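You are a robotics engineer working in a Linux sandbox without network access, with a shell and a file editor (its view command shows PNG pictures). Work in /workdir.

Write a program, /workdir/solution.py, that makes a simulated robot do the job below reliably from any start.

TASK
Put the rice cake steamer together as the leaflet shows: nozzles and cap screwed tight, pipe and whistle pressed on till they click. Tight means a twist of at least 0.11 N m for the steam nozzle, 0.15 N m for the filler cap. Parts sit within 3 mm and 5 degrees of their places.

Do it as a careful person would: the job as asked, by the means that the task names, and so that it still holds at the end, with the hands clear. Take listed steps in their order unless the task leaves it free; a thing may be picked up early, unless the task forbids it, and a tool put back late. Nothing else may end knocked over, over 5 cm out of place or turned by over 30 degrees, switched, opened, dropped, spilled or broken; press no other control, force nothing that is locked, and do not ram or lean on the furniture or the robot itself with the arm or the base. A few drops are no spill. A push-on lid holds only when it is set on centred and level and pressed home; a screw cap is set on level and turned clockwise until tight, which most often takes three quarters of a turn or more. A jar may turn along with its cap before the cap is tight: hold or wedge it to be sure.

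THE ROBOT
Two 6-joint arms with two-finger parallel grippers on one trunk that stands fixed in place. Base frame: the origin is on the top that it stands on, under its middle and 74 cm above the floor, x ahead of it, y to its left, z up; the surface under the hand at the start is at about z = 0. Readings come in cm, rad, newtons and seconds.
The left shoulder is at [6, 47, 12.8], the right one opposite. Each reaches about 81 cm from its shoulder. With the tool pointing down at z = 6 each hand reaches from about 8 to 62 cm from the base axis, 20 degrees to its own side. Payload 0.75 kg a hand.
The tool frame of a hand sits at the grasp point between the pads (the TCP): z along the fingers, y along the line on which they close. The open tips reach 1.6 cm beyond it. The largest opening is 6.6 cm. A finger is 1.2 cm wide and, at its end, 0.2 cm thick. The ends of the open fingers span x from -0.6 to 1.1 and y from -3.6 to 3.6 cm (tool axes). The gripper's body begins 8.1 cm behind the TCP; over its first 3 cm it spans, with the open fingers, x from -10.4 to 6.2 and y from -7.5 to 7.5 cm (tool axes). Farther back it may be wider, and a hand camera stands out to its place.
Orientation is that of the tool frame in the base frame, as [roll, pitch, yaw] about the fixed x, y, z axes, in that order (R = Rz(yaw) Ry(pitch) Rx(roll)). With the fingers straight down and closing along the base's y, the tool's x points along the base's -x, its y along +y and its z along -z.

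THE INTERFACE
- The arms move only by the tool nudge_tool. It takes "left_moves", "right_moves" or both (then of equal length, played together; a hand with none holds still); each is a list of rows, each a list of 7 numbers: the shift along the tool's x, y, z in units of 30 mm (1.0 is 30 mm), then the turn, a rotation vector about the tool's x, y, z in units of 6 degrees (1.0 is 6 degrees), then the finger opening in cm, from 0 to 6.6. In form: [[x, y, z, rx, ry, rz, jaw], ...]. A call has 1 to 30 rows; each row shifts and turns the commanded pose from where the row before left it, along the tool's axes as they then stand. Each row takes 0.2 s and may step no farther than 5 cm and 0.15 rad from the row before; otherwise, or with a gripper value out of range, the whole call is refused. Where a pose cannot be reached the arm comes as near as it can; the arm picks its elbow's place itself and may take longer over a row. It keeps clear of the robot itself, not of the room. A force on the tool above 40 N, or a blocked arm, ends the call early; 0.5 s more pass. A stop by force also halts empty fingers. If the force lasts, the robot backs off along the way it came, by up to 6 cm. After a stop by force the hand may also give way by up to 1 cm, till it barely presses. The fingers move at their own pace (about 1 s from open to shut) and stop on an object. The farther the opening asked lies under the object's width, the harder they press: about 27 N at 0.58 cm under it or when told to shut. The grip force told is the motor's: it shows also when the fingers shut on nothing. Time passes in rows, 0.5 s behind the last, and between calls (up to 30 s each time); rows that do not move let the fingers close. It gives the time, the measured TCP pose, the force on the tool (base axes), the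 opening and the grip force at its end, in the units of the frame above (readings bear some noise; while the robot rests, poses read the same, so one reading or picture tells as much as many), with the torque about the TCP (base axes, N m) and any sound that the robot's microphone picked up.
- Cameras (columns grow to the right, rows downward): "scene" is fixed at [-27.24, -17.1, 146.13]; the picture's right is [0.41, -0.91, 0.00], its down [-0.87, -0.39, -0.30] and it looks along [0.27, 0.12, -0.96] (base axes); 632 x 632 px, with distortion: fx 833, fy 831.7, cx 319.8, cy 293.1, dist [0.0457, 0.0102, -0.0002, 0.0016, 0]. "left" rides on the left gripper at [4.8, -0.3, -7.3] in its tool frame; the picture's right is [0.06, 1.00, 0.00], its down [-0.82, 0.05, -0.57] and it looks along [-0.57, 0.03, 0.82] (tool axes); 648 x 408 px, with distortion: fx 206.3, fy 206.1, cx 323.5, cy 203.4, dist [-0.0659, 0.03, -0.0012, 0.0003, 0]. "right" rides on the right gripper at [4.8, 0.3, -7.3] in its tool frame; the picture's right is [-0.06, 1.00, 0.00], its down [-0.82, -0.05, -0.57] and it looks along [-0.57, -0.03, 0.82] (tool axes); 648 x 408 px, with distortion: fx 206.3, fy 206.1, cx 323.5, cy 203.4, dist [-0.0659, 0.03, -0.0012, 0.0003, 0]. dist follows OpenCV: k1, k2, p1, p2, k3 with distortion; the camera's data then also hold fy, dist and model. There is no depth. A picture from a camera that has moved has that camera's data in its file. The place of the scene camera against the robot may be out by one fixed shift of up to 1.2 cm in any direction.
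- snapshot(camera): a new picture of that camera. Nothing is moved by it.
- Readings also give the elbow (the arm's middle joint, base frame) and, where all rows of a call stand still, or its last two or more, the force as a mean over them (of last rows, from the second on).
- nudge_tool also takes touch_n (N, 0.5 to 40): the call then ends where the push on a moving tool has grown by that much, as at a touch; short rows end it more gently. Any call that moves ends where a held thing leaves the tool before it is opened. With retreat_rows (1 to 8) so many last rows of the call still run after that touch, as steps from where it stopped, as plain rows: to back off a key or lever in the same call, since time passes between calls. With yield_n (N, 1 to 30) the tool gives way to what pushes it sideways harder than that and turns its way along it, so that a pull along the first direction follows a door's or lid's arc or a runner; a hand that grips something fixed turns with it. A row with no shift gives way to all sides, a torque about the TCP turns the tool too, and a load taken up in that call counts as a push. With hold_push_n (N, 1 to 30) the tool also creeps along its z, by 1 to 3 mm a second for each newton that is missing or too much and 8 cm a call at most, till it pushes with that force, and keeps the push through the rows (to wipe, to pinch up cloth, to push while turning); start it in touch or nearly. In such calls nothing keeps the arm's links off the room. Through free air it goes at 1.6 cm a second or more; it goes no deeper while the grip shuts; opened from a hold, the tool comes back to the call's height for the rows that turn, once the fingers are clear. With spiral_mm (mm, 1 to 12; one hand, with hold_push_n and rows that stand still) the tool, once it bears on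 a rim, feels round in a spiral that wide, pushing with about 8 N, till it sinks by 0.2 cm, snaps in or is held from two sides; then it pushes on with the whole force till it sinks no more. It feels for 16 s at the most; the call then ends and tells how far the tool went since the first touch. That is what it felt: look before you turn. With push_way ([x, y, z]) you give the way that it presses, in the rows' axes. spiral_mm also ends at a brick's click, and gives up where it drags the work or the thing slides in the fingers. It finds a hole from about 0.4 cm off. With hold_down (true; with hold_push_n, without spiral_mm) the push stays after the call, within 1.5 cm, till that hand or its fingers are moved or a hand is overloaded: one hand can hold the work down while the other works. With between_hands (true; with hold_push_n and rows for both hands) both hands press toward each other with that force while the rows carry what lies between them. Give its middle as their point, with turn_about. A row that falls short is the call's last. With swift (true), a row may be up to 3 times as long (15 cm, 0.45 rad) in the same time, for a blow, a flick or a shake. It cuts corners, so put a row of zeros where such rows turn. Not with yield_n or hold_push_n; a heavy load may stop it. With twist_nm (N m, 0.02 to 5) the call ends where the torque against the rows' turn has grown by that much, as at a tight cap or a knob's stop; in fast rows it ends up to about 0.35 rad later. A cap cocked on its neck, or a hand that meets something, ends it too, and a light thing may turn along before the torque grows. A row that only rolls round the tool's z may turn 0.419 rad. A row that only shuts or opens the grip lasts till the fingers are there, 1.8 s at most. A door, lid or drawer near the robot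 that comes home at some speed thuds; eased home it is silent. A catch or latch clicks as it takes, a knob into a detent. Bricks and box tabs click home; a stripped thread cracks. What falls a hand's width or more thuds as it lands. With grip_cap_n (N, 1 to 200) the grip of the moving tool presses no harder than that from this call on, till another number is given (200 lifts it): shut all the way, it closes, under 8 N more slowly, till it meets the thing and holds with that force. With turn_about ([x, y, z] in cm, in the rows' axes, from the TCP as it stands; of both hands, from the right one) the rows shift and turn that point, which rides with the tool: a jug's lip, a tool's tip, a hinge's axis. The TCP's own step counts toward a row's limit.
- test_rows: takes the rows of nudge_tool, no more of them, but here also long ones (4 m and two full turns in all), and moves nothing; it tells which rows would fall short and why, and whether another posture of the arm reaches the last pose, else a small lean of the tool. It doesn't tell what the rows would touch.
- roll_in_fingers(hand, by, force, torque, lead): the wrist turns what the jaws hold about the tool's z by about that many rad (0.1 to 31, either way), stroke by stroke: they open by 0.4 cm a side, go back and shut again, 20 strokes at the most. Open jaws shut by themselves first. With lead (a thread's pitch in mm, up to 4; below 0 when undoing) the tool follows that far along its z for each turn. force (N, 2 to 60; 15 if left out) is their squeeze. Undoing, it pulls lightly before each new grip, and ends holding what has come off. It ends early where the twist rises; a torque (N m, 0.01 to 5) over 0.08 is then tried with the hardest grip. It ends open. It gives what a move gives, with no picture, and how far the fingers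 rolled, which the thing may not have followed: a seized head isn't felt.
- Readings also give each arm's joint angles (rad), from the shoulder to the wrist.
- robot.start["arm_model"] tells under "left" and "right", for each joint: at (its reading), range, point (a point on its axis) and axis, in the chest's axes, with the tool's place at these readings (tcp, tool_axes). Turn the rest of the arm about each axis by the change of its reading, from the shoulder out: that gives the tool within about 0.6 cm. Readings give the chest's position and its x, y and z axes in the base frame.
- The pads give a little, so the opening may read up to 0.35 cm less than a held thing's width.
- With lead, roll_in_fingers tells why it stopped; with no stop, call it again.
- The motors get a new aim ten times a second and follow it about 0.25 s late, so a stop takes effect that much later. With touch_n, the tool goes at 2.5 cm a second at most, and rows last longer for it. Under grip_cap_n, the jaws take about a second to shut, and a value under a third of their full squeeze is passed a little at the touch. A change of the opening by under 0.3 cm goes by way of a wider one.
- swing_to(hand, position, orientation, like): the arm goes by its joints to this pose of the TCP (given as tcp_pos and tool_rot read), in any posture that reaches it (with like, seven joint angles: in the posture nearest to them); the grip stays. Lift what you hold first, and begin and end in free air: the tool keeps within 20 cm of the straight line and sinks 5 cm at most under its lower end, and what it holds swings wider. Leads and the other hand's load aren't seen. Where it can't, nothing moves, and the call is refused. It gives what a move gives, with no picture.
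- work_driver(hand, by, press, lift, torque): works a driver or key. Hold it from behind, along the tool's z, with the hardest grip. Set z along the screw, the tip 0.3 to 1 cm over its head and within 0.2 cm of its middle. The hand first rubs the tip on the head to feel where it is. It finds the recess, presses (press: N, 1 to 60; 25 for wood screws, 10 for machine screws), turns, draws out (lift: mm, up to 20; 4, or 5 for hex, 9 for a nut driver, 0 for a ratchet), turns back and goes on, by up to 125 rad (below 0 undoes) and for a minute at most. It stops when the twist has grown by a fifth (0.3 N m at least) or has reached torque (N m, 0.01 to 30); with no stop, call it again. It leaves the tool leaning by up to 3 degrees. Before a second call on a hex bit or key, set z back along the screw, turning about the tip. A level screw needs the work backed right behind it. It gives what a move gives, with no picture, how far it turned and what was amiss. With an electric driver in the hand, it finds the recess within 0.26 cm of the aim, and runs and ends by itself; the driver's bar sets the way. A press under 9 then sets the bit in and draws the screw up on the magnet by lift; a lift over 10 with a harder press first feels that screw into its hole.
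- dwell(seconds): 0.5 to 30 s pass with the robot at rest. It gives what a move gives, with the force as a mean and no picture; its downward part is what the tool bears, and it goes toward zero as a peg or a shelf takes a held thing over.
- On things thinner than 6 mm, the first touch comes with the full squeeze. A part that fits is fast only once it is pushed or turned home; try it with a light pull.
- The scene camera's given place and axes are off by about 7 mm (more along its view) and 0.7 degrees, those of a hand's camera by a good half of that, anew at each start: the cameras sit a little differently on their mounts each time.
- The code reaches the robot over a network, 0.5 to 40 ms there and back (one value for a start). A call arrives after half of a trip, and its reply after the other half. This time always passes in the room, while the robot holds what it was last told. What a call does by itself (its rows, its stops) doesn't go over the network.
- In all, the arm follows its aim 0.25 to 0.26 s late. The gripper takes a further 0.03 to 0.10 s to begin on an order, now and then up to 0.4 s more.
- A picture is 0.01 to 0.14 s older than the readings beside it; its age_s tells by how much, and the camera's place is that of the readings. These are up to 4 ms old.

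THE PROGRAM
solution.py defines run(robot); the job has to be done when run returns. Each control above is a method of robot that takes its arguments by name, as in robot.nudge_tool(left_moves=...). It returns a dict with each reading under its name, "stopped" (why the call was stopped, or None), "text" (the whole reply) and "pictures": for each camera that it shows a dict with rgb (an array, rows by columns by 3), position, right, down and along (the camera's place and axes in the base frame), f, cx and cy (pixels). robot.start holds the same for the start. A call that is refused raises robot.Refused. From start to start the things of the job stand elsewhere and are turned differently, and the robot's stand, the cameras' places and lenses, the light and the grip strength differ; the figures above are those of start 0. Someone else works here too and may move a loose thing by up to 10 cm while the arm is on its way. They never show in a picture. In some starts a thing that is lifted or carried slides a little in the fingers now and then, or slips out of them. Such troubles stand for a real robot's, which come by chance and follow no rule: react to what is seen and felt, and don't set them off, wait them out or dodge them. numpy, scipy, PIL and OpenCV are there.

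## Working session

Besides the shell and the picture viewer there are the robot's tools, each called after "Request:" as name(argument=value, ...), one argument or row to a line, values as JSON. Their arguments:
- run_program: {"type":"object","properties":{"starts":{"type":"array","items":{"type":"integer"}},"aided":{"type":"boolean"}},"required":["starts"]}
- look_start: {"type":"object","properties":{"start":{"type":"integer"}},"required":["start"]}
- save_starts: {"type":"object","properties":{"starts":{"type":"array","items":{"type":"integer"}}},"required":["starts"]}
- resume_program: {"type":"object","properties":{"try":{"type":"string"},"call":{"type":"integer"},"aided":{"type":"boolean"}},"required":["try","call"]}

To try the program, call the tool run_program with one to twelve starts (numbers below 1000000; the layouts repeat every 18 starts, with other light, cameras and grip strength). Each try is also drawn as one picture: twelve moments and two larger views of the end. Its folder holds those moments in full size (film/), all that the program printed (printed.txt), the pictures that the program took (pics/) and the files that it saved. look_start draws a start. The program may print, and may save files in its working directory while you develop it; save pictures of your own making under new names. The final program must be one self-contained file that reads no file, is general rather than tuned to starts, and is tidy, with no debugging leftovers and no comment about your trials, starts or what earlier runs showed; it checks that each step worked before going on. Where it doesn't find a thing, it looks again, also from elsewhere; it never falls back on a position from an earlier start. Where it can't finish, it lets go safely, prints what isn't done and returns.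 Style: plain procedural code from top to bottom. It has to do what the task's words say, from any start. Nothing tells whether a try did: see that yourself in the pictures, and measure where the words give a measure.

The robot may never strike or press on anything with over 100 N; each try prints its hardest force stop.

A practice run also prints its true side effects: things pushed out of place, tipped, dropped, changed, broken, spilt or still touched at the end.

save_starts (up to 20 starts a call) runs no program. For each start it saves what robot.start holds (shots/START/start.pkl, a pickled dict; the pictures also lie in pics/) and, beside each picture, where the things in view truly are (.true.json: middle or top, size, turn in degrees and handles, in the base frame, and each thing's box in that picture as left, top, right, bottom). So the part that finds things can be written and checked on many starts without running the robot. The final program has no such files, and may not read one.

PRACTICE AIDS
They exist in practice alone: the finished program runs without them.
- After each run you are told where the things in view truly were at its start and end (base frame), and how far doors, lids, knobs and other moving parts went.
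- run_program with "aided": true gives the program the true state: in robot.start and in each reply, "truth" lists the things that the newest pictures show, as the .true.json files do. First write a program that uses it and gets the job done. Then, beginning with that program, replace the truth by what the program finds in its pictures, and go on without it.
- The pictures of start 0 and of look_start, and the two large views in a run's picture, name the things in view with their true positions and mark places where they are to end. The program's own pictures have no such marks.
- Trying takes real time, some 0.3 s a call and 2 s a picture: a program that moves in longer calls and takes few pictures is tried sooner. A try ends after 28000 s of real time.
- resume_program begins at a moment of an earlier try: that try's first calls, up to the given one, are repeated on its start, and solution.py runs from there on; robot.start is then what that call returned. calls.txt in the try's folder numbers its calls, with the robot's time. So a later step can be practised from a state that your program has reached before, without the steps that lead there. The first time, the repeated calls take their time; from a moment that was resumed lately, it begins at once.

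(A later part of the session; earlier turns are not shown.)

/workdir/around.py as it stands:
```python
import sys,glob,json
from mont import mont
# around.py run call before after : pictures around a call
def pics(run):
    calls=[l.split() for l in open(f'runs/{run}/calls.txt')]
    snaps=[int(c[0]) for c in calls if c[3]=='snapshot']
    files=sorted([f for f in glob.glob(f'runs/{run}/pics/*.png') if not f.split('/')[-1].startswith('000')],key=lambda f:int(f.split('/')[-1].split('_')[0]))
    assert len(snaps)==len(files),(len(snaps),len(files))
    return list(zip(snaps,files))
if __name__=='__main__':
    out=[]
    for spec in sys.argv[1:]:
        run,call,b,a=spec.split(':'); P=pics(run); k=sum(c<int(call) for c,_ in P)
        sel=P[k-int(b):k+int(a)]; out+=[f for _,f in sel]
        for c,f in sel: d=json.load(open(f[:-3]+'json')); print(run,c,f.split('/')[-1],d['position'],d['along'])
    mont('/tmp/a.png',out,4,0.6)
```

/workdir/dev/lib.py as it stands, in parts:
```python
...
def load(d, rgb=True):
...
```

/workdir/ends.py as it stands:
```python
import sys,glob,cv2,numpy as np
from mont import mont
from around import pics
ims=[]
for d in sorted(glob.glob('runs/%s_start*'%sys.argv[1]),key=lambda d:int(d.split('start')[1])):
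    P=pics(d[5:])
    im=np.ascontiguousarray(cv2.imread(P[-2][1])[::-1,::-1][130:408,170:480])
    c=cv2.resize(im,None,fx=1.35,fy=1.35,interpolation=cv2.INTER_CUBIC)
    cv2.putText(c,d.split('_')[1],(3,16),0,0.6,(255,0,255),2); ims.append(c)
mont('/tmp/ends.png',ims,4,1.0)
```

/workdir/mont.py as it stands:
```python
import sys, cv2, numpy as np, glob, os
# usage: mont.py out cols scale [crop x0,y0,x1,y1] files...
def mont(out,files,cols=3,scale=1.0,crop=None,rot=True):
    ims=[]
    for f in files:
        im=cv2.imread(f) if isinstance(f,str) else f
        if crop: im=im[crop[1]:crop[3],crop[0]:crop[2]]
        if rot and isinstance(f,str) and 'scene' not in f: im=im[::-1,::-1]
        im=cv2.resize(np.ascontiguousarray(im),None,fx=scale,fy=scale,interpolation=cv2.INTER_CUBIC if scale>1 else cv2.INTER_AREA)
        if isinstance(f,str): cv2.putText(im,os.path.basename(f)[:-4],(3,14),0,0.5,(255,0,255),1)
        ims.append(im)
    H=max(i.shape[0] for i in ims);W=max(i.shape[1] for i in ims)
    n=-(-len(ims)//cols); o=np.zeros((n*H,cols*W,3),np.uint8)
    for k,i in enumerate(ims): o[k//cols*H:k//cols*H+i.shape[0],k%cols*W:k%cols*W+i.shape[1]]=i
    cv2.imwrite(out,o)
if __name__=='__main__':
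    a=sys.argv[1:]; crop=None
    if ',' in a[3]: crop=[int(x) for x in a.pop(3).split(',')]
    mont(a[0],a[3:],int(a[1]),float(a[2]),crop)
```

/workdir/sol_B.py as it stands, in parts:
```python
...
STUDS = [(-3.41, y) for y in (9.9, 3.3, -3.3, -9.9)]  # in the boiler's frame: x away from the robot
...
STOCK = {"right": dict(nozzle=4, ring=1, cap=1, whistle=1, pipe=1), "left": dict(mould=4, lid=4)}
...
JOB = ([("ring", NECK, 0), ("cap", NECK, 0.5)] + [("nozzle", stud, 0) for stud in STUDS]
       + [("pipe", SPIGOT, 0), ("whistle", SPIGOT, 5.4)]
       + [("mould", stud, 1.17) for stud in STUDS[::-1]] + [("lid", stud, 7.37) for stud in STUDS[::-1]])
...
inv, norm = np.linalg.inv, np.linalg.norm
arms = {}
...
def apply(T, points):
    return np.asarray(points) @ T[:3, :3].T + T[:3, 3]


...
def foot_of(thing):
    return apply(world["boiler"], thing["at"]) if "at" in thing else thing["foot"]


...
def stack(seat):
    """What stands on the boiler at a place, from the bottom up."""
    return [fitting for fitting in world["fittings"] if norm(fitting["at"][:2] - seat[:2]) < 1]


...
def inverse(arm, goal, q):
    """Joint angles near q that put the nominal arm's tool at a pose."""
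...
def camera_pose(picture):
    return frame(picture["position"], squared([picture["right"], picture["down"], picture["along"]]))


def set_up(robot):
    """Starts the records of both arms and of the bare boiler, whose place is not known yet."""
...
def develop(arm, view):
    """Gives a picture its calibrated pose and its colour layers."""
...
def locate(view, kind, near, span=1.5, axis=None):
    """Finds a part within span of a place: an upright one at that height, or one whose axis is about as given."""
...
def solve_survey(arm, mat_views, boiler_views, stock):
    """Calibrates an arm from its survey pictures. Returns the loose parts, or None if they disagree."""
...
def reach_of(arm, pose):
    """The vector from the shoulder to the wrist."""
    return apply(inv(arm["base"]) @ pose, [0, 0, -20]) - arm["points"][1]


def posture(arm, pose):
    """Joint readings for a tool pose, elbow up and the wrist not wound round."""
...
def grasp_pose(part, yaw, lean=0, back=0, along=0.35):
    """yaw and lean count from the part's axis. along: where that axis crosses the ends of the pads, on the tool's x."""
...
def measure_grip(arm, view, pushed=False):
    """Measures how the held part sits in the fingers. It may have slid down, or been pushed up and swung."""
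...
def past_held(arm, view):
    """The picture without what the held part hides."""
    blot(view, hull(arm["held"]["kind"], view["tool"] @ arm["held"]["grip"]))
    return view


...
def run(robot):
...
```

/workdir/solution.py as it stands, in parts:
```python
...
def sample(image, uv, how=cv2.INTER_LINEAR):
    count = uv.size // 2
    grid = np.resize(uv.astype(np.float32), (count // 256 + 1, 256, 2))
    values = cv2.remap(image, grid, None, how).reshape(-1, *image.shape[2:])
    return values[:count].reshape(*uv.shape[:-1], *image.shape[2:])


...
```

```bash
cd /workdir && cat > t81.py <<'E'
"""Offline: where the mould shows in the viewing, hover and lowered pictures of each lid."""
import pickle, numpy as np, sys, json, glob, cv2, importlib.util
np.set_printoptions(precision=2, suppress=True, linewidth=170)
from around import pics
def work(run):
    spec=importlib.util.spec_from_file_location('s','sol_B.py'); S=importlib.util.module_from_spec(spec); spec.loader.exec_module(S)
    n=run.split('start')[1]
    class R:
        start=pickle.load(open(f'shots/{n}/start.pkl','rb'))
        class Refused(Exception): pass
    S.set_up(R); w=S.world; arm=S.arms['left']
    def view_of(f,width):
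        v=json.load(open(f[:-3]+'json')); v['rgb']=cv2.imread(f)[:,:,::-1].copy()
        T=S.camera_pose(v)@S.inv(arm['mount'])
        v.update(q=S.inverse(arm,T,S.posture(arm,T)),width=width)
        return S.develop(arm,v)
    P=[f for _,f in pics(run) if 'left' in f]
    V=[view_of(f,6.6) for f in P[:11]]
    S.solve_survey(arm,V[:5],V[5:],S.STOCK['left'])
    for kind,place,level in S.JOB[:-4]:
        w['fittings'].append(dict(part=kind,kind='ringed neck' if kind=='ring' else kind,at=np.r_[place,S.DECK+level]))
    seat=np.r_[S.STUDS[-1],S.DECK+7.37]; mould=S.stack(seat)[-1]
    out=[run]; ref=None; started=False
    for f in P[-45:]:
        v=view_of(f,1.62); tool=v['tool']; tip=S.apply(tool,[0,0,1.55])
        lean=np.degrees(np.arccos(-tool[2,2]))
        local=S.apply(S.inv(w['boiler']),tip)
        if not started:
            if tip[2]<8 and tip[1]>15 and 4<tip[2]<6.3 and tip[0]>22 and tip[1]<30:
                part=dict(kind='lid',foot=np.zeros(3),quality=0); part['grip']=S.inv(S.grasp_pose(part,0,round(lean/5)*5))
                arm['held']=part; arm['width']=1.62
                try: S.measure_grip(arm,v); started=part['quality']>0.5
                except S.Trouble: pass
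            continue
        if tip[1]>15: break
        try: S.measure_grip(arm,v,True)
        except S.Trouble: pass
        foot=S.apply(tool,part['grip'][:3,3]); ax=(tool@part['grip'])[:3,2]
        hit=S.locate(S.past_held(arm,v),'mould',S.foot_of(mould) if ref is None else ref,1.2)
        if hit and ref is None: ref=hit.foot
        out.append('  %s lean %.0f reach %.1f lid %s axis %s q %.2f | mould %s'%(f.split('/')[-1][:-9],lean,S.norm(S.reach_of(arm,tool)),(foot-ref-[0,0,6.2]) if ref is not None else None,ax[:2],part['quality'],hit and '%s q %.2f free %.2f'%((hit.foot-ref)[:2],hit.quality,hit.free)))
    return '\n'.join(out)
if __name__=='__main__':
    from multiprocessing import Pool
    runs=[glob.glob(f'runs/04[689]_start{n}')[0][5:] for n in sys.argv[1:]]
    for o in Pool(4).map(work,runs): print(o)
E
sleep 20; OMP_NUM_THREADS=1 timeout 550 python3 t81.py 89 111 91 92 93 94 97 100 107 110 82 77
```

```text
048_start89
  832 lean 25 reach 55.6 lid [0.01 0.09 7.2 ] axis [0.   0.01] q 0.61 | mould [0. 0.] q 0.71 free 0.96
  838 lean 25 reach 52.7 lid [0.01 0.17 1.25] axis [ 0.01 -0.  ] q 0.53 | mould None
  840 lean 26 reach 52.1 lid [-0.05  0.3   0.41] axis [ 0.02 -0.18] q 0.40 | mould None
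  845 lean 36 reach 48.9 lid [5.83 2.77 3.78] axis [ 0.   -0.01] q 0.59 | mould [-0.  -0.1] q 0.67 free 1.00
  849 lean 36 reach 48.5 lid [-0.03  0.06  1.18] axis [0. 0.] q 0.51 | mould None
  851 lean 37 reach 48.1 lid [-0.08  0.46  0.52] axis [ 0.02 -0.18] q 0.34 | mould None
  856 lean 47 reach 42.4 lid [5.32 5.77 3.76] axis [-0.   -0.02] q 0.54 | mould [-0.03 -0.17] q 0.58 free 1.00
  860 lean 48 reach 44.4 lid [-0.03 -0.03  1.2 ] axis [ 0. -0.] q 0.41 | mould None
  862 lean 49 reach 43.8 lid [-0.08 -0.05  0.12] axis [0.02 0.02] q 0.36 | mould None
  865 lean 49 reach 45.5 lid [-0.06  0.08  5.36] axis [0.01 0.02] q 0.37 | mould [-0.03 -0.04] q 0.37 free 0.70
049_start111
  748 lean 25 reach 56.0 lid [-0.09  0.17  7.42] axis [0.01 0.01] q 0.62 | mould [0. 0.] q 0.74 free 1.00
  752 lean 25 reach 53.0 lid [-0.09  0.02  1.31] axis [ 0.01 -0.  ] q 0.57 | mould None
  754 lean 25 reach 52.5 lid [-0.16  0.36  0.5 ] axis [ 0.05 -0.19] q 0.44 | mould None
  759 lean 36 reach 49.2 lid [3.52 1.73 3.83] axis [ 0.01 -0.01] q 0.54 | mould [ 0.05 -0.01] q 0.73 free 0.94
  765 lean 36 reach 48.8 lid [ 0.02 -0.12  1.27] axis [ 0.01 -0.  ] q 0.55 | mould None
  767 lean 36 reach 48.3 lid [ 0.02 -0.19  0.03] axis [ 0. -0.] q 0.53 | mould None
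  770 lean 37 reach 50.2 lid [-0.02 -0.17  4.09] axis [ 0. -0.] q 0.53 | mould [ 0.11 -0.25] q 0.32 free 0.79
048_start91
  739 lean 25 reach 55.7 lid [-0.11  0.11  7.09] axis [0.01 0.01] q 0.62 | mould [0. 0.] q 0.76 free 1.00
  742 lean 25 reach 52.7 lid [-0.02  0.09  1.16] axis [0. 0.] q 0.56 | mould None
  744 lean 24 reach 52.3 lid [-0.04 -0.01  0.04] axis [ 0.   -0.01] q 0.52 | mould None
  747 lean 24 reach 54.2 lid [-0.03  0.02  3.94] axis [ 0.   -0.01] q 0.52 | mould [-0.02  0.07] q 0.47 free 0.78
048_start92
  766 lean 25 reach 56.3 lid [0.03 0.09 6.66] axis [ 0. -0.] q 0.63 | mould [0. 0.] q 0.75 free 0.99
  770 lean 25 reach 53.7 lid [0.08 0.02 1.24] axis [-0.01 -0.  ] q 0.56 | mould None
  772 lean 24 reach 53.1 lid [-0.05 -0.08  0.02] axis [ 0. -0.] q 0.53 | mould None
  775 lean 24 reach 55.0 lid [-0.06 -0.04  6.07] axis [-0.   -0.01] q 0.36 | mould None
048_start93
  735 lean 25 reach 54.5 lid [4.   1.14 4.85] axis [-0.    0.01] q 0.61 | mould [0. 0.] q 0.71 free 1.00
  742 lean 25 reach 53.3 lid [ 0.1  -0.01  1.48] axis [ 0. -0.] q 0.53 | mould None
  744 lean 25 reach 52.7 lid [ 0.1  -0.14  0.03] axis [0. 0.] q 0.55 | mould None
  747 lean 25 reach 54.5 lid [ 0.12 -0.12  3.83] axis [0. 0.] q 0.55 | mould [ 0.02 -0.04] q 0.46 free 0.77
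048_start94
  772 lean 25 reach 54.9 lid [-0.42 -0.03  6.54] axis [ 0.01 -0.  ] q 0.60 | mould [0. 0.] q 0.69 free 0.95
  777 lean 25 reach 51.8 lid [0.04 0.15 1.14] axis [0.   0.01] q 0.53 | mould None
  779 lean 25 reach 51.3 lid [-0.01  0.02 -0.02] axis [0.01 0.01] q 0.55 | mould None
  782 lean 25 reach 53.2 lid [-0.13  0.1   3.57] axis [0.01 0.01] q 0.55 | mould [-0.01 -0.02] q 0.43 free 0.73
048_start97
  877 lean 15 reach 58.0 lid [ 2.59 -0.63  3.69] axis [ 0. -0.] q 0.67 | mould [0. 0.] q 0.75 free 0.94
  882 lean 15 reach 56.1 lid [-0.13 -0.05  1.55] axis [0. 0.] q 0.64 | mould None
  884 lean 15 reach 55.3 lid [-0.02  0.04  0.02] axis [0. 0.] q 0.64 | mould None
  887 lean 15 reach 57.1 lid [-0.14  0.15  4.11] axis [0.01 0.01] q 0.64 | mould [-0.06  0.04] q 0.55 free 0.69
048_start100
  767 lean 25 reach 55.5 lid [-0.07 -0.01  6.83] axis [-0.01  0.01] q 0.63 | mould [0. 0.] q 0.74 free 0.99
  773 lean 24 reach 52.9 lid [-0.08 -0.01  1.21] axis [-0. -0.] q 0.53 | mould None
  775 lean 24 reach 52.2 lid [-0.19  0.09  0.02] axis [-0.  0.] q 0.56 | mould None
  778 lean 24 reach 54.0 lid [-0.19  0.26  3.82] axis [-0. -0.] q 0.56 | mould [ 0.01 -0.02] q 0.49 free 0.74
049_start107
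  935 lean 24 reach 55.2 lid [-0.46  0.28  6.5 ] axis [ 0.01 -0.01] q 0.64 | mould [0. 0.] q 0.76 free 0.90
  940 lean 24 reach 52.6 lid [-0.1  -0.04  1.3 ] axis [0. 0.] q 0.57 | mould None
  942 lean 25 reach 52.0 lid [-0.17 -0.06  0.05] axis [-0.01  0.  ] q 0.57 | mould None
  945 lean 24 reach 53.8 lid [-0.32  0.04  3.82] axis [-0. -0.] q 0.57 | mould [0.02 0.03] q 0.49 free 0.76
049_start110
  774 lean 25 reach 56.9 lid [ 0.16 -0.13  6.64] axis [ 0. -0.] q 0.62 | mould [0. 0.] q 0.73 free 0.98
  780 lean 24 reach 54.0 lid [0.08 0.04 1.23] axis [ 0. -0.] q 0.55 | mould None
  782 lean 25 reach 53.5 lid [ 0.06 -0.17  0.07] axis [0.01 0.  ] q 0.57 | mould None
  785 lean 25 reach 55.3 lid [-0.07 -0.03  3.82] axis [ 0.01 -0.  ] q 0.57 | mould [-0.05 -0.01] q 0.47 free 0.76
046_start82
  748 lean 25 reach 56.2 lid [0.05 0.02 7.18] axis [-0.    0.01] q 0.62 | mould [0. 0.] q 0.69 free 1.00
  752 lean 24 reach 53.4 lid [0.07 0.03 1.23] axis [-0.  0.] q 0.55 | mould None
  754 lean 25 reach 52.8 lid [ 0.   -0.09 -0.  ] axis [-0.    0.01] q 0.55 | mould None
  757 lean 25 reach 54.7 lid [-0.07  0.05  4.  ] axis [-0.01  0.  ] q 0.55 | mould [0.04 0.02] q 0.41 free 0.76
046_start77
  904 lean 25 reach 55.9 lid [-0.19  0.12  6.84] axis [-0.   -0.01] q 0.66 | mould [0. 0.] q 0.77 free 0.97
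  910 lean 25 reach 53.0 lid [0.16 0.04 1.33] axis [-0.  0.] q 0.60 | mould None
  912 lean 25 reach 52.5 lid [ 0.15 -0.13  0.06] axis [0. 0.] q 0.58 | mould None
  915 lean 25 reach 54.5 lid [ 0.27 -0.16  4.01] axis [-0.  0.] q 0.58 | mould [ 0.02 -0.01] q 0.49 free 0.80
```

```bash
cd /workdir && grep -n -i -E "trace|debug|truth|open\(|pickle|start [0-9]|batch|trial|TODO" solution.py | head; grep -c "print(" solution.py; python3 -c "
import random; random.seed(5); s=random.sample(range(1000,999999),12); print(s,[x%18 for x in s])"
```

```text
4
[654159, 268853, 778820, 376951, 834820, 724985, 989230, 883388, 776839, 684704, 968127, 556787] [3, 5, 14, 13, 16, 17, 4, 2, 13, 2, 15, 11]
```

Request:
run_program(
  starts=[1207,5531,20418,77773,130202,250009,314159,402654,555555,681234,802401,999983],
)

```text
start 1207: the program ran to its end; ended at 1474 s after 818 calls; force stops 0; side effects: none; picture: runs/051_start1207/film.png
truly, at the start (base frame, cm): boiler middle [18.5, 2.5, 5.1], turned -94.0 degrees; bamboo mould middle [26.9, 36.5, 4.3], turned 93.0 degrees; mould lid middle [27.3, 28.5, 2.4], turned 93.0 degrees; bamboo mould middle [19.5, 36.1, 4.3], turned 93.0 degrees; mould lid middle [19.9, 28.1, 2.4], turned 93.0 degrees; bamboo mould middle [12.1, 35.6, 4.3], turned 93.0 degrees; mould lid middle [12.6, 27.7, 2.4], turned 93.0 degrees; bamboo mould middle [5.6, 33.2, 4.3], turned 76.0 degrees; mould lid middle [5.2, 27.2, 2.4], turned 93.0 degrees; sealing ring middle [6.0, -29.6, 1.9], turned 94.0 degrees; steam nozzle middle [27.6, -20.1, 2.1], turned 94.0 degrees; steam nozzle middle [20.2, -20.6, 2.1], turned 94.0 degrees; steam nozzle middle [12.8, -21.1, 2.1], turned 94.0 degrees; steam nozzle middle [5.4, -21.6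, 2.1], turned 94.0 degrees; filler cap middle [13.4, -29.1, 1.8], turned 94.0 degrees; whistle pipe middle [28.1, -28.1, 4.1], turned 94.0 degrees
truly, at the end (base frame, cm): boiler middle [18.6, 2.4, 5.1], turned -94.0 degrees; bamboo mould middle [14.5, -7.2, 13.1], turned 58.0 degrees; mould lid middle [14.4, -7.3, 17.4], turned 51.0 degrees; bamboo mould middle [14.9, -0.7, 13.1], turned 82.0 degrees; mould lid middle [14.8, -0.7, 17.4], turned 64.0 degrees; bamboo mould middle [15.3, 5.9, 13.1], turned 91.0 degrees; mould lid middle [15.2, 5.9, 17.4], turned 130.0 degrees; bamboo mould middle [15.8, 12.6, 13.1], turned -147.0 degrees; mould lid middle [15.7, 12.5, 17.4], turned 153.0 degrees; sealing ring middle [23.0, 8.7, 8.7], turned -154.0 degrees; steam nozzle middle [15.8, 12.5, 9.7], turned 154.0 degrees; steam nozzle middle [15.4, 5.9, 9.7], turned 124.0 degrees; steam nozzle middle [14.9, -0.7, 9.7], turned 32.0 degrees; steam nozzle middle [14.5, -7.3, 9.7], turned 76.0 degrees; filler cap middle [23.0, 8.7, 9.9], turned 177.0 degrees; whistle pipe middle [22.1, -4.5, 11.7], turned 84.0 degrees
Trouble: the ring did not go home
Trouble: the nozzle is not where it was

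start 5531: the program ran to its end; ended at 1533 s after 946 calls; force stops 0; side effects: none; picture: runs/051_start5531/film.png
truly, at the start (base frame, cm): boiler middle [16.5, 2.5, 5.1], turned -82.0 degrees; bamboo mould middle [28.8, 34.4, 4.3], turned 92.0 degrees; mould lid middle [29.0, 26.4, 2.4], turned 92.0 degrees; bamboo mould middle [21.4, 34.2, 4.3], turned 92.0 degrees; mould lid middle [21.6, 26.2, 2.4], turned 92.0 degrees; bamboo mould middle [14.0, 33.9, 4.3], turned 92.0 degrees; mould lid middle [14.2, 25.9, 2.4], turned 92.0 degrees; bamboo mould middle [6.6, 33.7, 4.3], turned 92.0 degrees; mould lid middle [6.8, 25.7, 2.4], turned 92.0 degrees; sealing ring middle [3.7, -28.5, 1.9], turned 90.0 degrees; steam nozzle middle [25.9, -20.5, 2.1], turned 90.0 degrees; steam nozzle middle [18.5, -20.5, 2.1], turned 90.0 degrees; steam nozzle middle [11.1, -20.5, 2.1], turned 90.0 degrees; steam nozzle middle [3.7, -20.5, 2.1], turned 90.0 degrees; filler cap middle [11.1, -28.5, 1.8], turned 90.0 degrees; whistle pipe middle [25.9, -28.5, 4.1], turned 90.0 degrees
truly, at the end (base frame, cm): boiler middle [16.2, 2.6, 5.1], turned -83.0 degrees; bamboo mould middle [14.2, -7.5, 13.1], turned 50.0 degrees; mould lid middle [14.1, -7.5, 17.4], turned 50.0 degrees; bamboo mould middle [13.2, -1.0, 13.1], turned 87.0 degrees; mould lid middle [13.1, -1.1, 17.4], turned 122.0 degrees; bamboo mould middle [12.4, 5.6, 13.1], turned -161.0 degrees; mould lid middle [12.4, 5.6, 17.4], turned 104.0 degrees; bamboo mould middle [11.5, 12.0, 13.1], turned -29.0 degrees; mould lid middle [11.5, 12.0, 17.4], turned 128.0 degrees; sealing ring middle [19.3, 9.7, 8.7], turned -152.0 degrees; steam nozzle middle [11.6, 12.0, 9.7], turned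 159.0 degrees; steam nozzle middle [12.4, 5.5, 9.7], turned 103.0 degrees; steam nozzle middle [13.3, -1.1, 9.7], turned 46.0 degrees; steam nozzle middle [14.1, -7.6, 9.7], turned 32.0 degrees; filler cap middle [19.4, 9.7, 9.9], turned 18.0 degrees; whistle pipe middle [21.0, -3.4, 11.7], turned 18.0 degrees
Trouble: the mould is not where it was

start 20418: the program ran to its end; ended at 1501 s after 840 calls; force stops 0; side effects: none; picture: runs/051_start20418/film.png
truly, at the start (base frame, cm): boiler middle [16.2, -1.8, 5.1], turned -84.0 degrees; bamboo mould middle [27.7, 29.8, 4.3], turned 81.0 degrees; mould lid middle [26.4, 21.9, 2.4], turned 81.0 degrees; bamboo mould middle [20.4, 31.0, 4.3], turned 81.0 degrees; mould lid middle [19.1, 23.1, 2.4], turned 81.0 degrees; bamboo mould middle [13.1, 32.2, 4.3], turned 81.0 degrees; mould lid middle [11.8, 24.3, 2.4], turned 81.0 degrees; bamboo mould middle [5.8, 33.4, 4.3], turned 81.0 degrees; mould lid middle [4.5, 25.5, 2.4], turned 81.0 degrees; sealing ring middle [3.7, -33.5, 1.9], turned 90.0 degrees; steam nozzle middle [25.9, -25.5, 2.1], turned 90.0 degrees; steam nozzle middle [18.5, -25.5, 2.1], turned 90.0 degrees; steam nozzle middle [11.1, -25.5, 2.1], turned 90.0 degrees; steam nozzle middle [3.7, -25.5, 2.1], turned 90.0 degrees; filler cap middle [11.1, -33.5, 1.8], turned 90.0 degrees; whistle pipe middle [25.9, -33.5, 4.1], turned 90.0 degrees
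truly, at the end (base frame, cm): boiler middle [16.2, -2.0, 5.1], turned -85.0 degrees; bamboo mould middle [13.8, -12.2, 13.1], turned 26.0 degrees; mould lid middle [13.9, -12.1, 17.4], turned 56.0 degrees; bamboo mould middle [13.2, -5.7, 13.1], turned 31.0 degrees; mould lid middle [13.3, -5.6, 17.4], turned 75.0 degrees; bamboo mould middle [12.6, 1.0, 13.1], turned 117.0 degrees; mould lid middle [12.6, 1.0, 17.4], turned 135.0 degrees; bamboo mould middle [12.0, 7.4, 13.1], turned -130.0 degrees; mould lid middle [11.9, 7.4, 17.4], turned 159.0 degrees; sealing ring middle [19.7, 5.0, 8.7], turned -80.0 degrees; steam nozzle middle [12.0, 7.5, 9.7], turned 119.0 degrees; steam nozzle middle [12.6, 0.9, 9.7], turned 57.0 degrees; steam nozzle middle [13.1, -5.6, 9.7], turned 59.0 degrees; steam nozzle middle [13.7, -12.2, 9.7], turned 41.0 degrees; filler cap middle [19.6, 4.9, 9.9], turned -77.0 degrees; whistle pipe middle [20.8, -8.2, 11.7], turned 96.0 degrees

start 77773: the program ran to its end; ended at 1519 s after 847 calls; force stops 0; side effects: none; picture: runs/051_start77773/film.png
truly, at the start (base frame, cm): boiler middle [16.2, 3.9, 5.1], turned -95.0 degrees; bamboo mould middle [27.3, 35.9, 4.3], turned 92.0 degrees; mould lid middle [27.6, 27.9, 2.4], turned 92.0 degrees; bamboo mould middle [19.9, 35.6, 4.3], turned 92.0 degrees; mould lid middle [20.2, 27.6, 2.4], turned 92.0 degrees; bamboo mould middle [12.5, 35.3, 4.3], turned 92.0 degrees; mould lid middle [12.8, 27.4, 2.4], turned 92.0 degrees; bamboo mould middle [5.7, 33.8, 4.3], turned 78.0 degrees; mould lid middle [5.4, 27.1, 2.4], turned 92.0 degrees; sealing ring middle [5.1, -28.5, 1.9], turned 86.0 degrees; steam nozzle middle [27.8, -22.0, 2.1], turned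 86.0 degrees; steam nozzle middle [20.4, -21.5, 2.1], turned 86.0 degrees; steam nozzle middle [13.0, -21.0, 2.1], turned 86.0 degrees; steam nozzle middle [5.6, -20.5, 2.1], turned 86.0 degrees; filler cap middle [12.5, -29.0, 1.8], turned 86.0 degrees; whistle pipe middle [27.2, -30.0, 4.1], turned 86.0 degrees
truly, at the end (base frame, cm): boiler middle [16.0, 4.1, 5.1], turned -94.0 degrees; bamboo mould middle [11.9, -5.4, 13.1], turned 32.0 degrees; mould lid middle [11.8, -5.4, 17.4], turned 86.0 degrees; bamboo mould middle [12.4, 1.1, 13.1], turned 75.0 degrees; mould lid middle [12.5, 1.2, 17.4], turned 75.0 degrees; bamboo mould middle [12.9, 7.7, 13.1], turned 99.0 degrees; mould lid middle [13.0, 7.8, 17.4], turned 80.0 degrees; bamboo mould middle [13.5, 14.2, 13.1], turned 101.0 degrees; mould lid middle [13.5, 14.2, 17.4], turned 116.0 degrees; sealing ring middle [20.5, 10.3, 8.7], turned -153.0 degrees; steam nozzle middle [13.4, 14.2, 9.7], turned -147.0 degrees; steam nozzle middle [12.9, 7.7, 9.7], turned 92.0 degrees; steam nozzle middle [12.4, 1.1, 9.7], turned 45.0 degrees; steam nozzle middle [11.9, -5.5, 9.7], turned 23.0 degrees; filler cap middle [20.5, 10.4, 9.9], turned 141.0 degrees; whistle pipe middle [19.5, -2.8, 11.7], turned 67.0 degrees
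Trouble: the nozzle is not where it was

start 130202: the program ran to its end; ended at 1639 s after 903 calls; force stops 1, the hardest at 47 N; side effects: none; picture: runs/051_start130202/film.png
truly, at the start (base frame, cm): boiler middle [14.1, 2.0, 5.1], turned -88.0 degrees; bamboo mould middle [24.4, 32.8, 4.3], turned 89.0 degrees; mould lid middle [24.3, 24.8, 2.4], turned 89.0 degrees; bamboo mould middle [17.0, 32.9, 4.3], turned 89.0 degrees; mould lid middle [16.9, 24.9, 2.4], turned 89.0 degrees; bamboo mould middle [9.6, 33.0, 4.3], turned 89.0 degrees; mould lid middle [9.5, 25.0, 2.4], turned 89.0 degrees; bamboo mould middle [2.2, 33.1, 4.3], turned 89.0 degrees; mould lid middle [2.1, 25.1, 2.4], turned 89.0 degrees; sealing ring middle [5.4, -29.4, 1.9], turned 88.0 degrees; steam nozzle middle [27.9, -22.3, 2.1], turned 88.0 degrees; steam nozzle middle [20.5, -22.0, 2.1], turned 88.0 degrees; steam nozzle middle [13.2, -21.7, 2.1], turned 88.0 degrees; steam nozzle middle [5.8, -21.4, 2.1], turned 88.0 degrees; filler cap middle [12.8, -29.7, 1.8], turned 88.0 degrees; whistle pipe middle [27.6, -30.3, 4.1], turned 88.0 degrees
truly, at the end (base frame, cm): boiler middle [14.3, 1.1, 5.1], turned -88.0 degrees; bamboo mould middle [11.3, -8.9, 13.1], turned -2.0 degrees; mould lid middle [11.2, -9.0, 17.4], turned 53.0 degrees; bamboo mould middle [11.0, -2.4, 13.1], turned 93.0 degrees; mould lid middle [11.1, -2.5, 17.4], turned 6.0 degrees; bamboo mould middle [10.7, 4.2, 13.1], turned 83.0 degrees; mould lid middle [10.7, 4.2, 17.4], turned 119.0 degrees; bamboo mould middle [10.5, 10.7, 13.1], turned 127.0 degrees; mould lid middle [10.5, 10.7, 17.4], turned 155.0 degrees; sealing ring middle [18.1, 7.8, 8.7], turned -51.0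 degrees; steam nozzle middle [10.6, 10.8, 9.7], turned 165.0 degrees; steam nozzle middle [10.8, 4.2, 9.7], turned 69.0 degrees; steam nozzle middle [11.0, -2.4, 9.7], turned 57.0 degrees; steam nozzle middle [11.3, -9.0, 9.7], turned 38.0 degrees; filler cap middle [18.1, 7.8, 9.9], turned 47.0 degrees; whistle pipe middle [18.6, -5.4, 11.7], turned 12.0 degrees
Trouble: the cap is not where it was
Trouble: the right hand was stopped on its way (stopped in row 3 (right hand): the force on the tool passed its limit at 47 N (the readings are from after the stop); the commanded pose is now the measured one)
Trouble: the cap does not show at its place
Trouble: the right hand was stopped on its way (stopped in row 5 (right hand): the held thing left the tool; the commanded pose is now the measured one)

start 250009: the program ran to its end; ended at 1528 s after 911 calls; force stops 0; side effects: none; picture: runs/051_start250009/film.png
truly, at the start (base frame, cm): boiler middle [14.7, 3.6, 5.1], turned -87.0 degrees; bamboo mould middle [28.2, 34.3, 4.3], turned 89.0 degrees; mould lid middle [28.1, 26.3, 2.4], turned 89.0 degrees; bamboo mould middle [20.8, 34.4, 4.3], turned 89.0 degrees; mould lid middle [20.7, 26.4, 2.4], turned 89.0 degrees; bamboo mould middle [13.4, 34.6, 4.3], turned 89.0 degrees; mould lid middle [13.3, 26.6, 2.4], turned 89.0 degrees; bamboo mould middle [6.5, 34.0, 4.3], turned 81.0 degrees; mould lid middle [5.9, 26.7, 2.4], turned 89.0 degrees; sealing ring middle [6.2, -28.5, 1.9], turned 93.0 degrees; steam nozzle middle [27.9, -19.2, 2.1], turned 93.0 degrees; steam nozzle middle [20.5, -19.6, 2.1], turned 93.0 degrees; steam nozzle middle [13.2, -20.1, 2.1], turned 93.0 degrees; steam nozzle middle [5.8, -20.5, 2.1],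 turned 93.0 degrees; filler cap middle [13.6, -28.0, 1.8], turned 93.0 degrees; whistle pipe middle [28.4, -27.2, 4.1], turned 93.0 degrees
truly, at the end (base frame, cm): boiler middle [15.2, 3.2, 5.1], turned -89.0 degrees; bamboo mould middle [12.0, -6.8, 13.1], turned 42.0 degrees; mould lid middle [12.0, -6.7, 17.4], turned 47.0 degrees; bamboo mould middle [11.9, 0.0, 13.1], turned 92.0 degrees; mould lid middle [11.9, -0.1, 17.4], turned 95.0 degrees; bamboo mould middle [11.8, 6.4, 13.1], turned -177.0 degrees; mould lid middle [11.8, 6.5, 17.4], turned 100.0 degrees; bamboo mould middle [11.7, 13.2, 13.1], turned -158.0 degrees; mould lid middle [11.6, 13.2, 17.4], turned 115.0 degrees; sealing ring middle [19.1, 9.9, 8.7], turned -149.0 degrees; steam nozzle middle [11.7, 13.1, 9.7], turned -178.0 degrees; steam nozzle middle [11.8, 6.5, 9.7], turned 130.0 degrees; steam nozzle middle [11.9, -0.1, 9.7], turned 70.0 degrees; steam nozzle middle [12.0, -6.7, 9.7], turned 53.0 degrees; filler cap middle [19.1, 9.9, 9.9], turned 29.0 degrees; whistle pipe middle [19.3, -3.3, 11.7], turned 8.0 degrees

start 314159: the program ran to its end; ended at 1410 s after 876 calls; force stops 0; side effects: none; picture: runs/051_start314159/film.png
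truly, at the start (base frame, cm): boiler middle [16.5, 2.5, 5.1], turned -82.0 degrees; bamboo mould middle [28.8, 34.4, 4.3], turned 92.0 degrees; mould lid middle [29.0, 26.4, 2.4], turned 92.0 degrees; bamboo mould middle [21.4, 34.2, 4.3], turned 92.0 degrees; mould lid middle [21.6, 26.2, 2.4], turned 92.0 degrees; bamboo mould middle [14.0, 33.9, 4.3], turned 92.0 degrees; mould lid middle [14.2, 25.9, 2.4], turned 92.0 degrees; bamboo mould middle [6.6, 33.7, 4.3], turned 92.0 degrees; mould lid middle [6.8, 25.7, 2.4], turned 92.0 degrees; sealing ring middle [3.7, -28.5, 1.9], turned 90.0 degrees; steam nozzle middle [25.9, -20.5, 2.1], turned 90.0 degrees; steam nozzle middle [18.5, -20.5, 2.1], turned 90.0 degrees; steam nozzle middle [11.1, -20.5, 2.1], turned 90.0 degrees; steam nozzle middle [3.7, -20.5, 2.1], turned 90.0 degrees; filler cap middle [11.1, -28.5, 1.8], turned 90.0 degrees; whistle pipe middle [25.9, -28.5, 4.1], turned 90.0 degrees
truly, at the end (base frame, cm): boiler middle [16.5, 1.9, 5.1], turned -83.0 degrees; bamboo mould middle [14.3, -8.3, 13.1], turned 32.0 degrees; mould lid middle [14.3, -8.2, 17.4], turned 50.0 degrees; bamboo mould middle [13.5, -1.7, 13.1], turned -178.0 degrees; mould lid middle [13.4, -1.7, 17.4], turned 74.0 degrees; bamboo mould middle [12.6, 4.8, 13.1], turned 85.0 degrees; mould lid middle [12.6, 4.8, 17.4], turned 104.0 degrees; bamboo mould middle [11.9, 11.3, 13.1], turned 98.0 degrees; mould lid middle [12.0, 11.2, 17.4], turned 122.0 degrees; sealing ring middle [19.6, 9.0, 8.7], turned -60.0 degrees; steam nozzle middle [11.9, 11.3, 9.7], turned -180.0 degrees; steam nozzle middle [12.7, 4.8, 9.7], turned 130.0 degrees; steam nozzle middle [13.5, -1.8, 9.7], turned 40.0 degrees; steam nozzle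 middle [14.3, -8.3, 9.7], turned 33.0 degrees; filler cap middle [19.6, 9.0, 9.9], turned 4.0 degrees; whistle pipe middle [21.3, -4.1, 11.7], turned 16.0 degrees

start 402654: the program ran to its end; ended at 1443 s after 890 calls; force stops 0; side effects: none; picture: runs/051_start402654/film.png
truly, at the start (base frame, cm): boiler middle [17.5, -3.3, 5.1], turned -91.0 degrees; bamboo mould middle [24.3, 31.2, 4.3], turned 86.0 degrees; mould lid middle [23.7, 23.2, 2.4], turned 86.0 degrees; bamboo mould middle [16.9, 31.7, 4.3], turned 86.0 degrees; mould lid middle [16.4, 23.7, 2.4], turned 86.0 degrees; bamboo mould middle [9.5, 32.2, 4.3], turned 86.0 degrees; mould lid middle [9.0, 24.2, 2.4], turned 86.0 degrees; bamboo mould middle [2.1, 32.6, 4.3], turned 86.0 degrees; mould lid middle [1.6, 24.7, 2.4], turned 86.0 degrees; sealing ring middle [4.1, -34.1, 1.9], turned 92.0 degrees; steam nozzle middle [26.0, -25.5, 2.1], turned 92.0 degrees; steam nozzle middle [18.6, -25.7, 2.1], turned 92.0 degrees; steam nozzle middle [11.2, -25.9, 2.1], turned 92.0 degrees; steam nozzle middle [3.8, -26.1, 2.1], turned 92.0 degrees; filler cap middle [11.5, -33.9, 1.8], turned 92.0 degrees; whistle pipe middle [26.2, -33.5, 4.1], turned 92.0 degrees
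truly, at the end (base frame, cm): boiler middle [17.3, -3.3, 5.1], turned -90.0 degrees; bamboo mould middle [13.8, -13.1, 13.1], turned -64.0 degrees; mould lid middle [13.7, -13.1, 17.4], turned 62.0 degrees; bamboo mould middle [14.0, -6.5, 13.1], turned -15.0 degrees; mould lid middle [13.9, -6.5, 17.4], turned 69.0 degrees; bamboo mould middle [13.9, -0.1, 13.1], turned -166.0 degrees; mould lid middle [13.9, 0.0, 17.4], turned 117.0 degrees; bamboo mould middle [13.9, 6.6, 13.1], turned 147.0 degrees; mould lid middle [14.0, 6.7, 17.4], turned 122.0 degrees; sealing ring middle [21.4, 3.4, 8.7], turned 151.0 degrees; steam nozzle middle [13.9, 0.0, 9.7], turned 54.0 degrees; steam nozzle middle [13.9, -6.6, 9.7], turned 67.0 degrees; steam nozzle middle [13.9, -13.2, 9.7], turned 25.0 degrees; filler cap middle [21.3, 3.3, 9.9], turned -136.0 degrees; whistle pipe middle [21.3, -9.9, 11.7], turned 13.0 degrees; whistle middle [21.3, -9.9, 15.3], turned 109.0 degrees

start 555555: the program ran to its end; ended at 1457 s after 786 calls; force stops 0; side effects: none; picture: runs/051_start555555/film.png
truly, at the start (base frame, cm): boiler middle [16.7, 2.5, 5.1], turned -84.0 degrees; bamboo mould middle [26.2, 34.8, 4.3], turned 89.0 degrees; mould lid middle [26.1, 26.8, 2.4], turned 89.0 degrees; bamboo mould middle [18.8, 34.9, 4.3], turned 89.0 degrees; mould lid middle [18.7, 26.9, 2.4], turned 89.0 degrees; bamboo mould middle [11.4, 35.0, 4.3], turned 89.0 degrees; mould lid middle [11.3, 27.0, 2.4], turned 89.0 degrees; bamboo mould middle [4.8, 33.0, 4.3], turned 73.0 degrees; mould lid middle [3.9, 27.2, 2.4], turned 89.0 degrees; sealing ring middle [3.7, -28.5, 1.9], turned 90.0 degrees; steam nozzle middle [25.9, -20.5, 2.1], turned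 90.0 degrees; steam nozzle middle [18.5, -20.5, 2.1], turned 90.0 degrees; steam nozzle middle [11.1, -20.5, 2.1], turned 90.0 degrees; steam nozzle middle [3.7, -20.5, 2.1], turned 90.0 degrees; filler cap middle [11.1, -28.5, 1.8], turned 90.0 degrees; whistle pipe middle [25.9, -28.5, 4.1], turned 90.0 degrees
truly, at the end (base frame, cm): boiler middle [16.8, 2.8, 5.1], turned -84.0 degrees; bamboo mould middle [14.3, -7.4, 13.1], turned 41.0 degrees; mould lid middle [14.3, -7.3, 17.4], turned 53.0 degrees; bamboo mould middle [13.7, -0.9, 13.1], turned 71.0 degrees; mould lid middle [13.7, -0.8, 17.4], turned 119.0 degrees; bamboo mould middle [13.0, 5.7, 13.1], turned 126.0 degrees; mould lid middle [13.0, 5.7, 17.4], turned 107.0 degrees; bamboo mould middle [12.4, 12.2, 13.1], turned 127.0 degrees; mould lid middle [12.4, 12.3, 17.4], turned 124.0 degrees; sealing ring middle [20.0, 9.8, 8.7], turned -60.0 degrees; steam nozzle middle [12.4, 12.3, 9.7], turned 159.0 degrees; steam nozzle middle [13.1, 5.7, 9.7], turned 78.0 degrees; steam nozzle middle [13.8, -0.8, 9.7], turned 54.0 degrees; steam nozzle middle [14.4, -7.4, 9.7], turned 48.0 degrees; filler cap middle [20.1, 9.8, 9.9], turned -11.0 degrees; whistle pipe middle [21.4, -3.4, 11.7], turned 79.0 degrees

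start 681234: the program ran to its end; ended at 1469 s after 798 calls; force stops 0; side effects: none; picture: runs/051_start681234/film.png
truly, at the start (base frame, cm): boiler middle [16.2, -1.8, 5.1], turned -84.0 degrees; bamboo mould middle [27.7, 29.8, 4.3], turned 81.0 degrees; mould lid middle [26.4, 21.9, 2.4], turned 81.0 degrees; bamboo mould middle [20.4, 31.0, 4.3], turned 81.0 degrees; mould lid middle [19.1, 23.1, 2.4], turned 81.0 degrees; bamboo mould middle [13.1, 32.2, 4.3], turned 81.0 degrees; mould lid middle [11.8, 24.3, 2.4], turned 81.0 degrees; bamboo mould middle [5.8, 33.4, 4.3], turned 81.0 degrees; mould lid middle [4.5, 25.5, 2.4], turned 81.0 degrees; sealing ring middle [3.7, -33.5, 1.9], turned 90.0 degrees; steam nozzle middle [25.9, -25.5, 2.1], turned 90.0 degrees; steam nozzle middle [18.5, -25.5, 2.1], turned 90.0 degrees; steam nozzle middle [11.1, -25.5, 2.1], turned 90.0 degrees; steam nozzle middle [3.7, -25.5, 2.1], turned 90.0 degrees; filler cap middle [11.1, -33.5, 1.8], turned 90.0 degrees; whistle pipe middle [25.9, -33.5, 4.1], turned 90.0 degrees
truly, at the end (base frame, cm): boiler middle [16.0, -1.9, 5.1], turned -84.0 degrees; bamboo mould middle [13.6, -12.1, 13.1], turned 37.0 degrees; mould lid middle [13.6, -12.0, 17.4], turned 39.0 degrees; bamboo mould middle [13.0, -5.6, 13.1], turned 61.0 degrees; mould lid middle [12.9, -5.5, 17.4], turned 75.0 degrees; bamboo mould middle [12.3, 1.1, 13.1], turned 86.0 degrees; mould lid middle [12.3, 1.2, 17.4], turned 105.0 degrees; bamboo mould middle [11.6, 7.7, 13.1], turned 141.0 degrees; mould lid middle [11.6, 7.7, 17.4], turned 116.0 degrees; sealing ring middle [19.3, 5.0, 8.7], turned -73.0 degrees; steam nozzle middle [11.6, 7.6, 9.7], turned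 133.0 degrees; steam nozzle middle [12.3, 1.0, 9.7], turned 85.0 degrees; steam nozzle middle [12.9, -5.6, 9.7], turned 54.0 degrees; steam nozzle middle [13.5, -12.1, 9.7], turned 48.0 degrees; filler cap middle [19.3, 5.0, 9.9], turned -63.0 degrees; whistle pipe middle [20.6, -8.1, 11.7], turned 106.0 degrees
Trouble: the nozzle is not where it was

start 802401: the program ran to its end; ended at 1427 s after 780 calls; force stops 0; side effects: none; picture: runs/051_start802401/film.png
truly, at the start (base frame, cm): boiler middle [16.1, 3.4, 5.1], turned -100.0 degrees; bamboo mould middle [27.2, 36.0, 4.3], turned 91.0 degrees; mould lid middle [27.3, 28.0, 2.4], turned 91.0 degrees; bamboo mould middle [19.8, 35.9, 4.3], turned 91.0 degrees; mould lid middle [19.9, 27.9, 2.4], turned 91.0 degrees; bamboo mould middle [12.4, 35.8, 4.3], turned 91.0 degrees; mould lid middle [12.5, 27.8, 2.4], turned 91.0 degrees; bamboo mould middle [6.2, 32.8, 4.3], turned 69.0 degrees; mould lid middle [5.1, 27.6, 2.4], turned 91.0 degrees; sealing ring middle [4.4, -28.4, 1.9], turned 87.0 degrees; steam nozzle middle [26.9, -21.5, 2.1], turned 87.0 degrees; steam nozzle middle [19.5, -21.1, 2.1], turned 87.0 degrees; steam nozzle middle [12.1, -20.8, 2.1], turned 87.0 degrees; steam nozzle middle [4.7, -20.4, 2.1], turned 87.0 degrees; filler cap middle [11.8, -28.8, 1.8], turned 87.0 degrees; whistle pipe middle [26.5, -29.5, 4.1], turned 87.0 degrees
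truly, at the end (base frame, cm): boiler middle [15.9, 3.3, 5.1], turned -99.0 degrees; bamboo mould middle [11.0, -6.1, 13.1], turned 25.0 degrees; mould lid middle [11.0, -6.1, 17.4], turned 74.0 degrees; bamboo mould middle [12.1, 0.6, 13.1], turned 74.0 degrees; mould lid middle [12.1, 0.5, 17.4], turned 121.0 degrees; bamboo mould middle [13.1, 7.0, 13.1], turned 87.0 degrees; mould lid middle [13.2, 7.1, 17.4], turned 133.0 degrees; bamboo mould middle [14.1, 13.5, 13.1], turned 89.0 degrees; mould lid middle [14.1, 13.5, 17.4], turned 151.0 degrees; sealing ring middle [20.9, 9.1, 8.7], turned -63.0 degrees; steam nozzle middle [14.1, 13.6, 9.7], turned 160.0 degrees; steam nozzle middle [13.1, 7.0, 9.7], turned 95.0 degrees; steam nozzle middle [12.0, 0.5, 9.7], turned 94.0 degrees; steam nozzle middle [11.0, -6.0, 9.7], turned 78.0 degrees; filler cap middle [20.9, 9.1, 9.9], turned 9.0 degrees; whistle pipe middle [18.8, -3.9, 11.7], turned 105.0 degrees

start 999983: the program ran to its end; ended at 1476 s after 842 calls; force stops 0; side effects: none; picture: runs/051_start999983/film.png
truly, at the start (base frame, cm): boiler middle [16.3, -1.3, 5.1], turned -94.0 degrees; bamboo mould middle [28.2, 30.6, 4.3], turned 82.0 degrees; mould lid middle [27.0, 22.6, 2.4], turned 82.0 degrees; bamboo mould middle [20.8, 31.6, 4.3], turned 82.0 degrees; mould lid middle [19.7, 23.7, 2.4], turned 82.0 degrees; bamboo mould middle [13.5, 32.6, 4.3], turned 82.0 degrees; mould lid middle [12.4, 24.7, 2.4], turned 82.0 degrees; bamboo mould middle [6.2, 33.7, 4.3], turned 82.0 degrees; mould lid middle [5.1, 25.8, 2.4], turned 82.0 degrees; sealing ring middle [6.3, -34.1, 1.9], turned 91.0 degrees; steam nozzle middle [28.3, -25.7, 2.1], turned 91.0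 degrees; steam nozzle middle [20.9, -25.8, 2.1], turned 91.0 degrees; steam nozzle middle [13.5, -26.0, 2.1], turned 91.0 degrees; steam nozzle middle [6.1, -26.1, 2.1], turned 91.0 degrees; filler cap middle [13.7, -34.0, 1.8], turned 91.0 degrees; whistle pipe middle [28.4, -33.7, 4.1], turned 91.0 degrees
truly, at the end (base frame, cm): boiler middle [16.1, -1.4, 5.1], turned -94.0 degrees; bamboo mould middle [12.1, -11.0, 13.1], turned 25.0 degrees; mould lid middle [12.0, -11.0, 17.4], turned 47.0 degrees; bamboo mould middle [12.4, -4.4, 13.1], turned 53.0 degrees; mould lid middle [12.4, -4.4, 17.4], turned 106.0 degrees; bamboo mould middle [13.0, 2.2, 13.1], turned 82.0 degrees; mould lid middle [13.0, 2.2, 17.4], turned 94.0 degrees; bamboo mould middle [13.5, 8.8, 13.1], turned 105.0 degrees; mould lid middle [13.5, 8.8, 17.4], turned 112.0 degrees; sealing ring middle [20.6, 4.9, 8.7], turned 176.0 degrees; steam nozzle middle [13.4, 8.7, 9.7], turned 133.0 degrees; steam nozzle middle [12.9, 2.2, 9.7], turned 80.0 degrees; steam nozzle middle [12.5, -4.4, 9.7], turned 109.0 degrees; steam nozzle middle [12.0, -11.0, 9.7], turned 46.0 degrees; filler cap middle [20.5, 4.9, 9.9], turned -49.0 degrees; whistle pipe middle [19.6, -8.2, 11.7], turned 7.0 degrees
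Trouble: the ring did not go home
Trouble: the ring did not go home
Trouble: the ring did not go home
Trouble: the mould is not where it was
```

```bash
cd /workdir; python3 ends.py 051; python3 - <<'E'
from around import pics
from mont import mont
import json
P=pics('051_start130202')[22:62]
for c,f in P: print(c,f.split('/')[-1][:-4],json.load(open(f[:-3]+'json'))['position'],end=' | ')
mont('/tmp/a.png',[f for _,f in P],8,0.62,crop=(150,0,500,340))
print(); print([l.split()[0] for l in open('runs/051_start130202/calls.txt') if 'swing' in l])
E
```

```text
53 065_right [10.01, -24.71, 14.5] | 55 068_right [9.93, -24.7, 10.98] | 60 073_right [9.92, -25.01, 11.8] | 63 078_right [16.01, 4.77, 21.03] | 67 082_right [15.92, 2.9, 17.76] | 70 086_right [15.96, 3.0, 16.11] | 73 089_right [15.99, 3.01, 18.69] | 76 093_right [17.83, -33.04, 15.48] | 81 098_right [15.0, -8.58, 29.47] | 84 102_right [13.04, -2.29, 26.68] | 87 105_right [18.01, -28.42, 29.17] | 90 109_right [13.97, -34.86, 22.38] | 93 112_right [18.14, -26.53, 28.14] | 96 115_right [8.15, -26.37, 27.21] | 99 118_right [8.97, -29.97, 25.36] | 102 122_right [7.13, -33.02, 15.3] | 104 124_right [7.14, -33.08, 11.81] | 116 137_right [14.91, -8.33, 27.99] | 119 141_right [13.13, -2.09, 24.88] | 122 144_right [18.19, -27.92, 28.09] | 125 148_right [14.11, -34.8, 21.59] | 128 151_right [18.32, -26.23, 27.19] | 131 154_right [8.35, -26.02, 26.01] | 134 157_right [8.95, -29.77, 24.61] | 137 161_right [9.69, -32.86, 14.77] | 142 166_right [9.67, -32.81, 11.56] | 148 173_right [9.69, -32.76, 11.83] | 151 176_right [15.66, 4.64, 21.39] | 157 183_right [15.81, 2.8, 18.68] | 161 188_right [15.94, 2.96, 17.66] | 163 190_right [16.27, 2.82, 17.65] | 166 193_right [15.88, 2.71, 21.71] | 170 197_left [17.91, 18.24, 22.94] | 173 201_left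 [12.3, 15.8, 22.81] | 176 204_left [23.12, 15.48, 23.8] | 179 207_left [12.3, 8.86, 23.84] | 182 210_left [14.14, 19.63, 20.05] | 185 214_left [28.53, 18.33, 22.64] | 190 219_left [16.47, 9.16, 29.39] | 193 222_left [14.53, 3.04, 26.75] | 
['1', '3', '111', '160', '248', '339', '375', '431', '455', '561', '643', '676']
```

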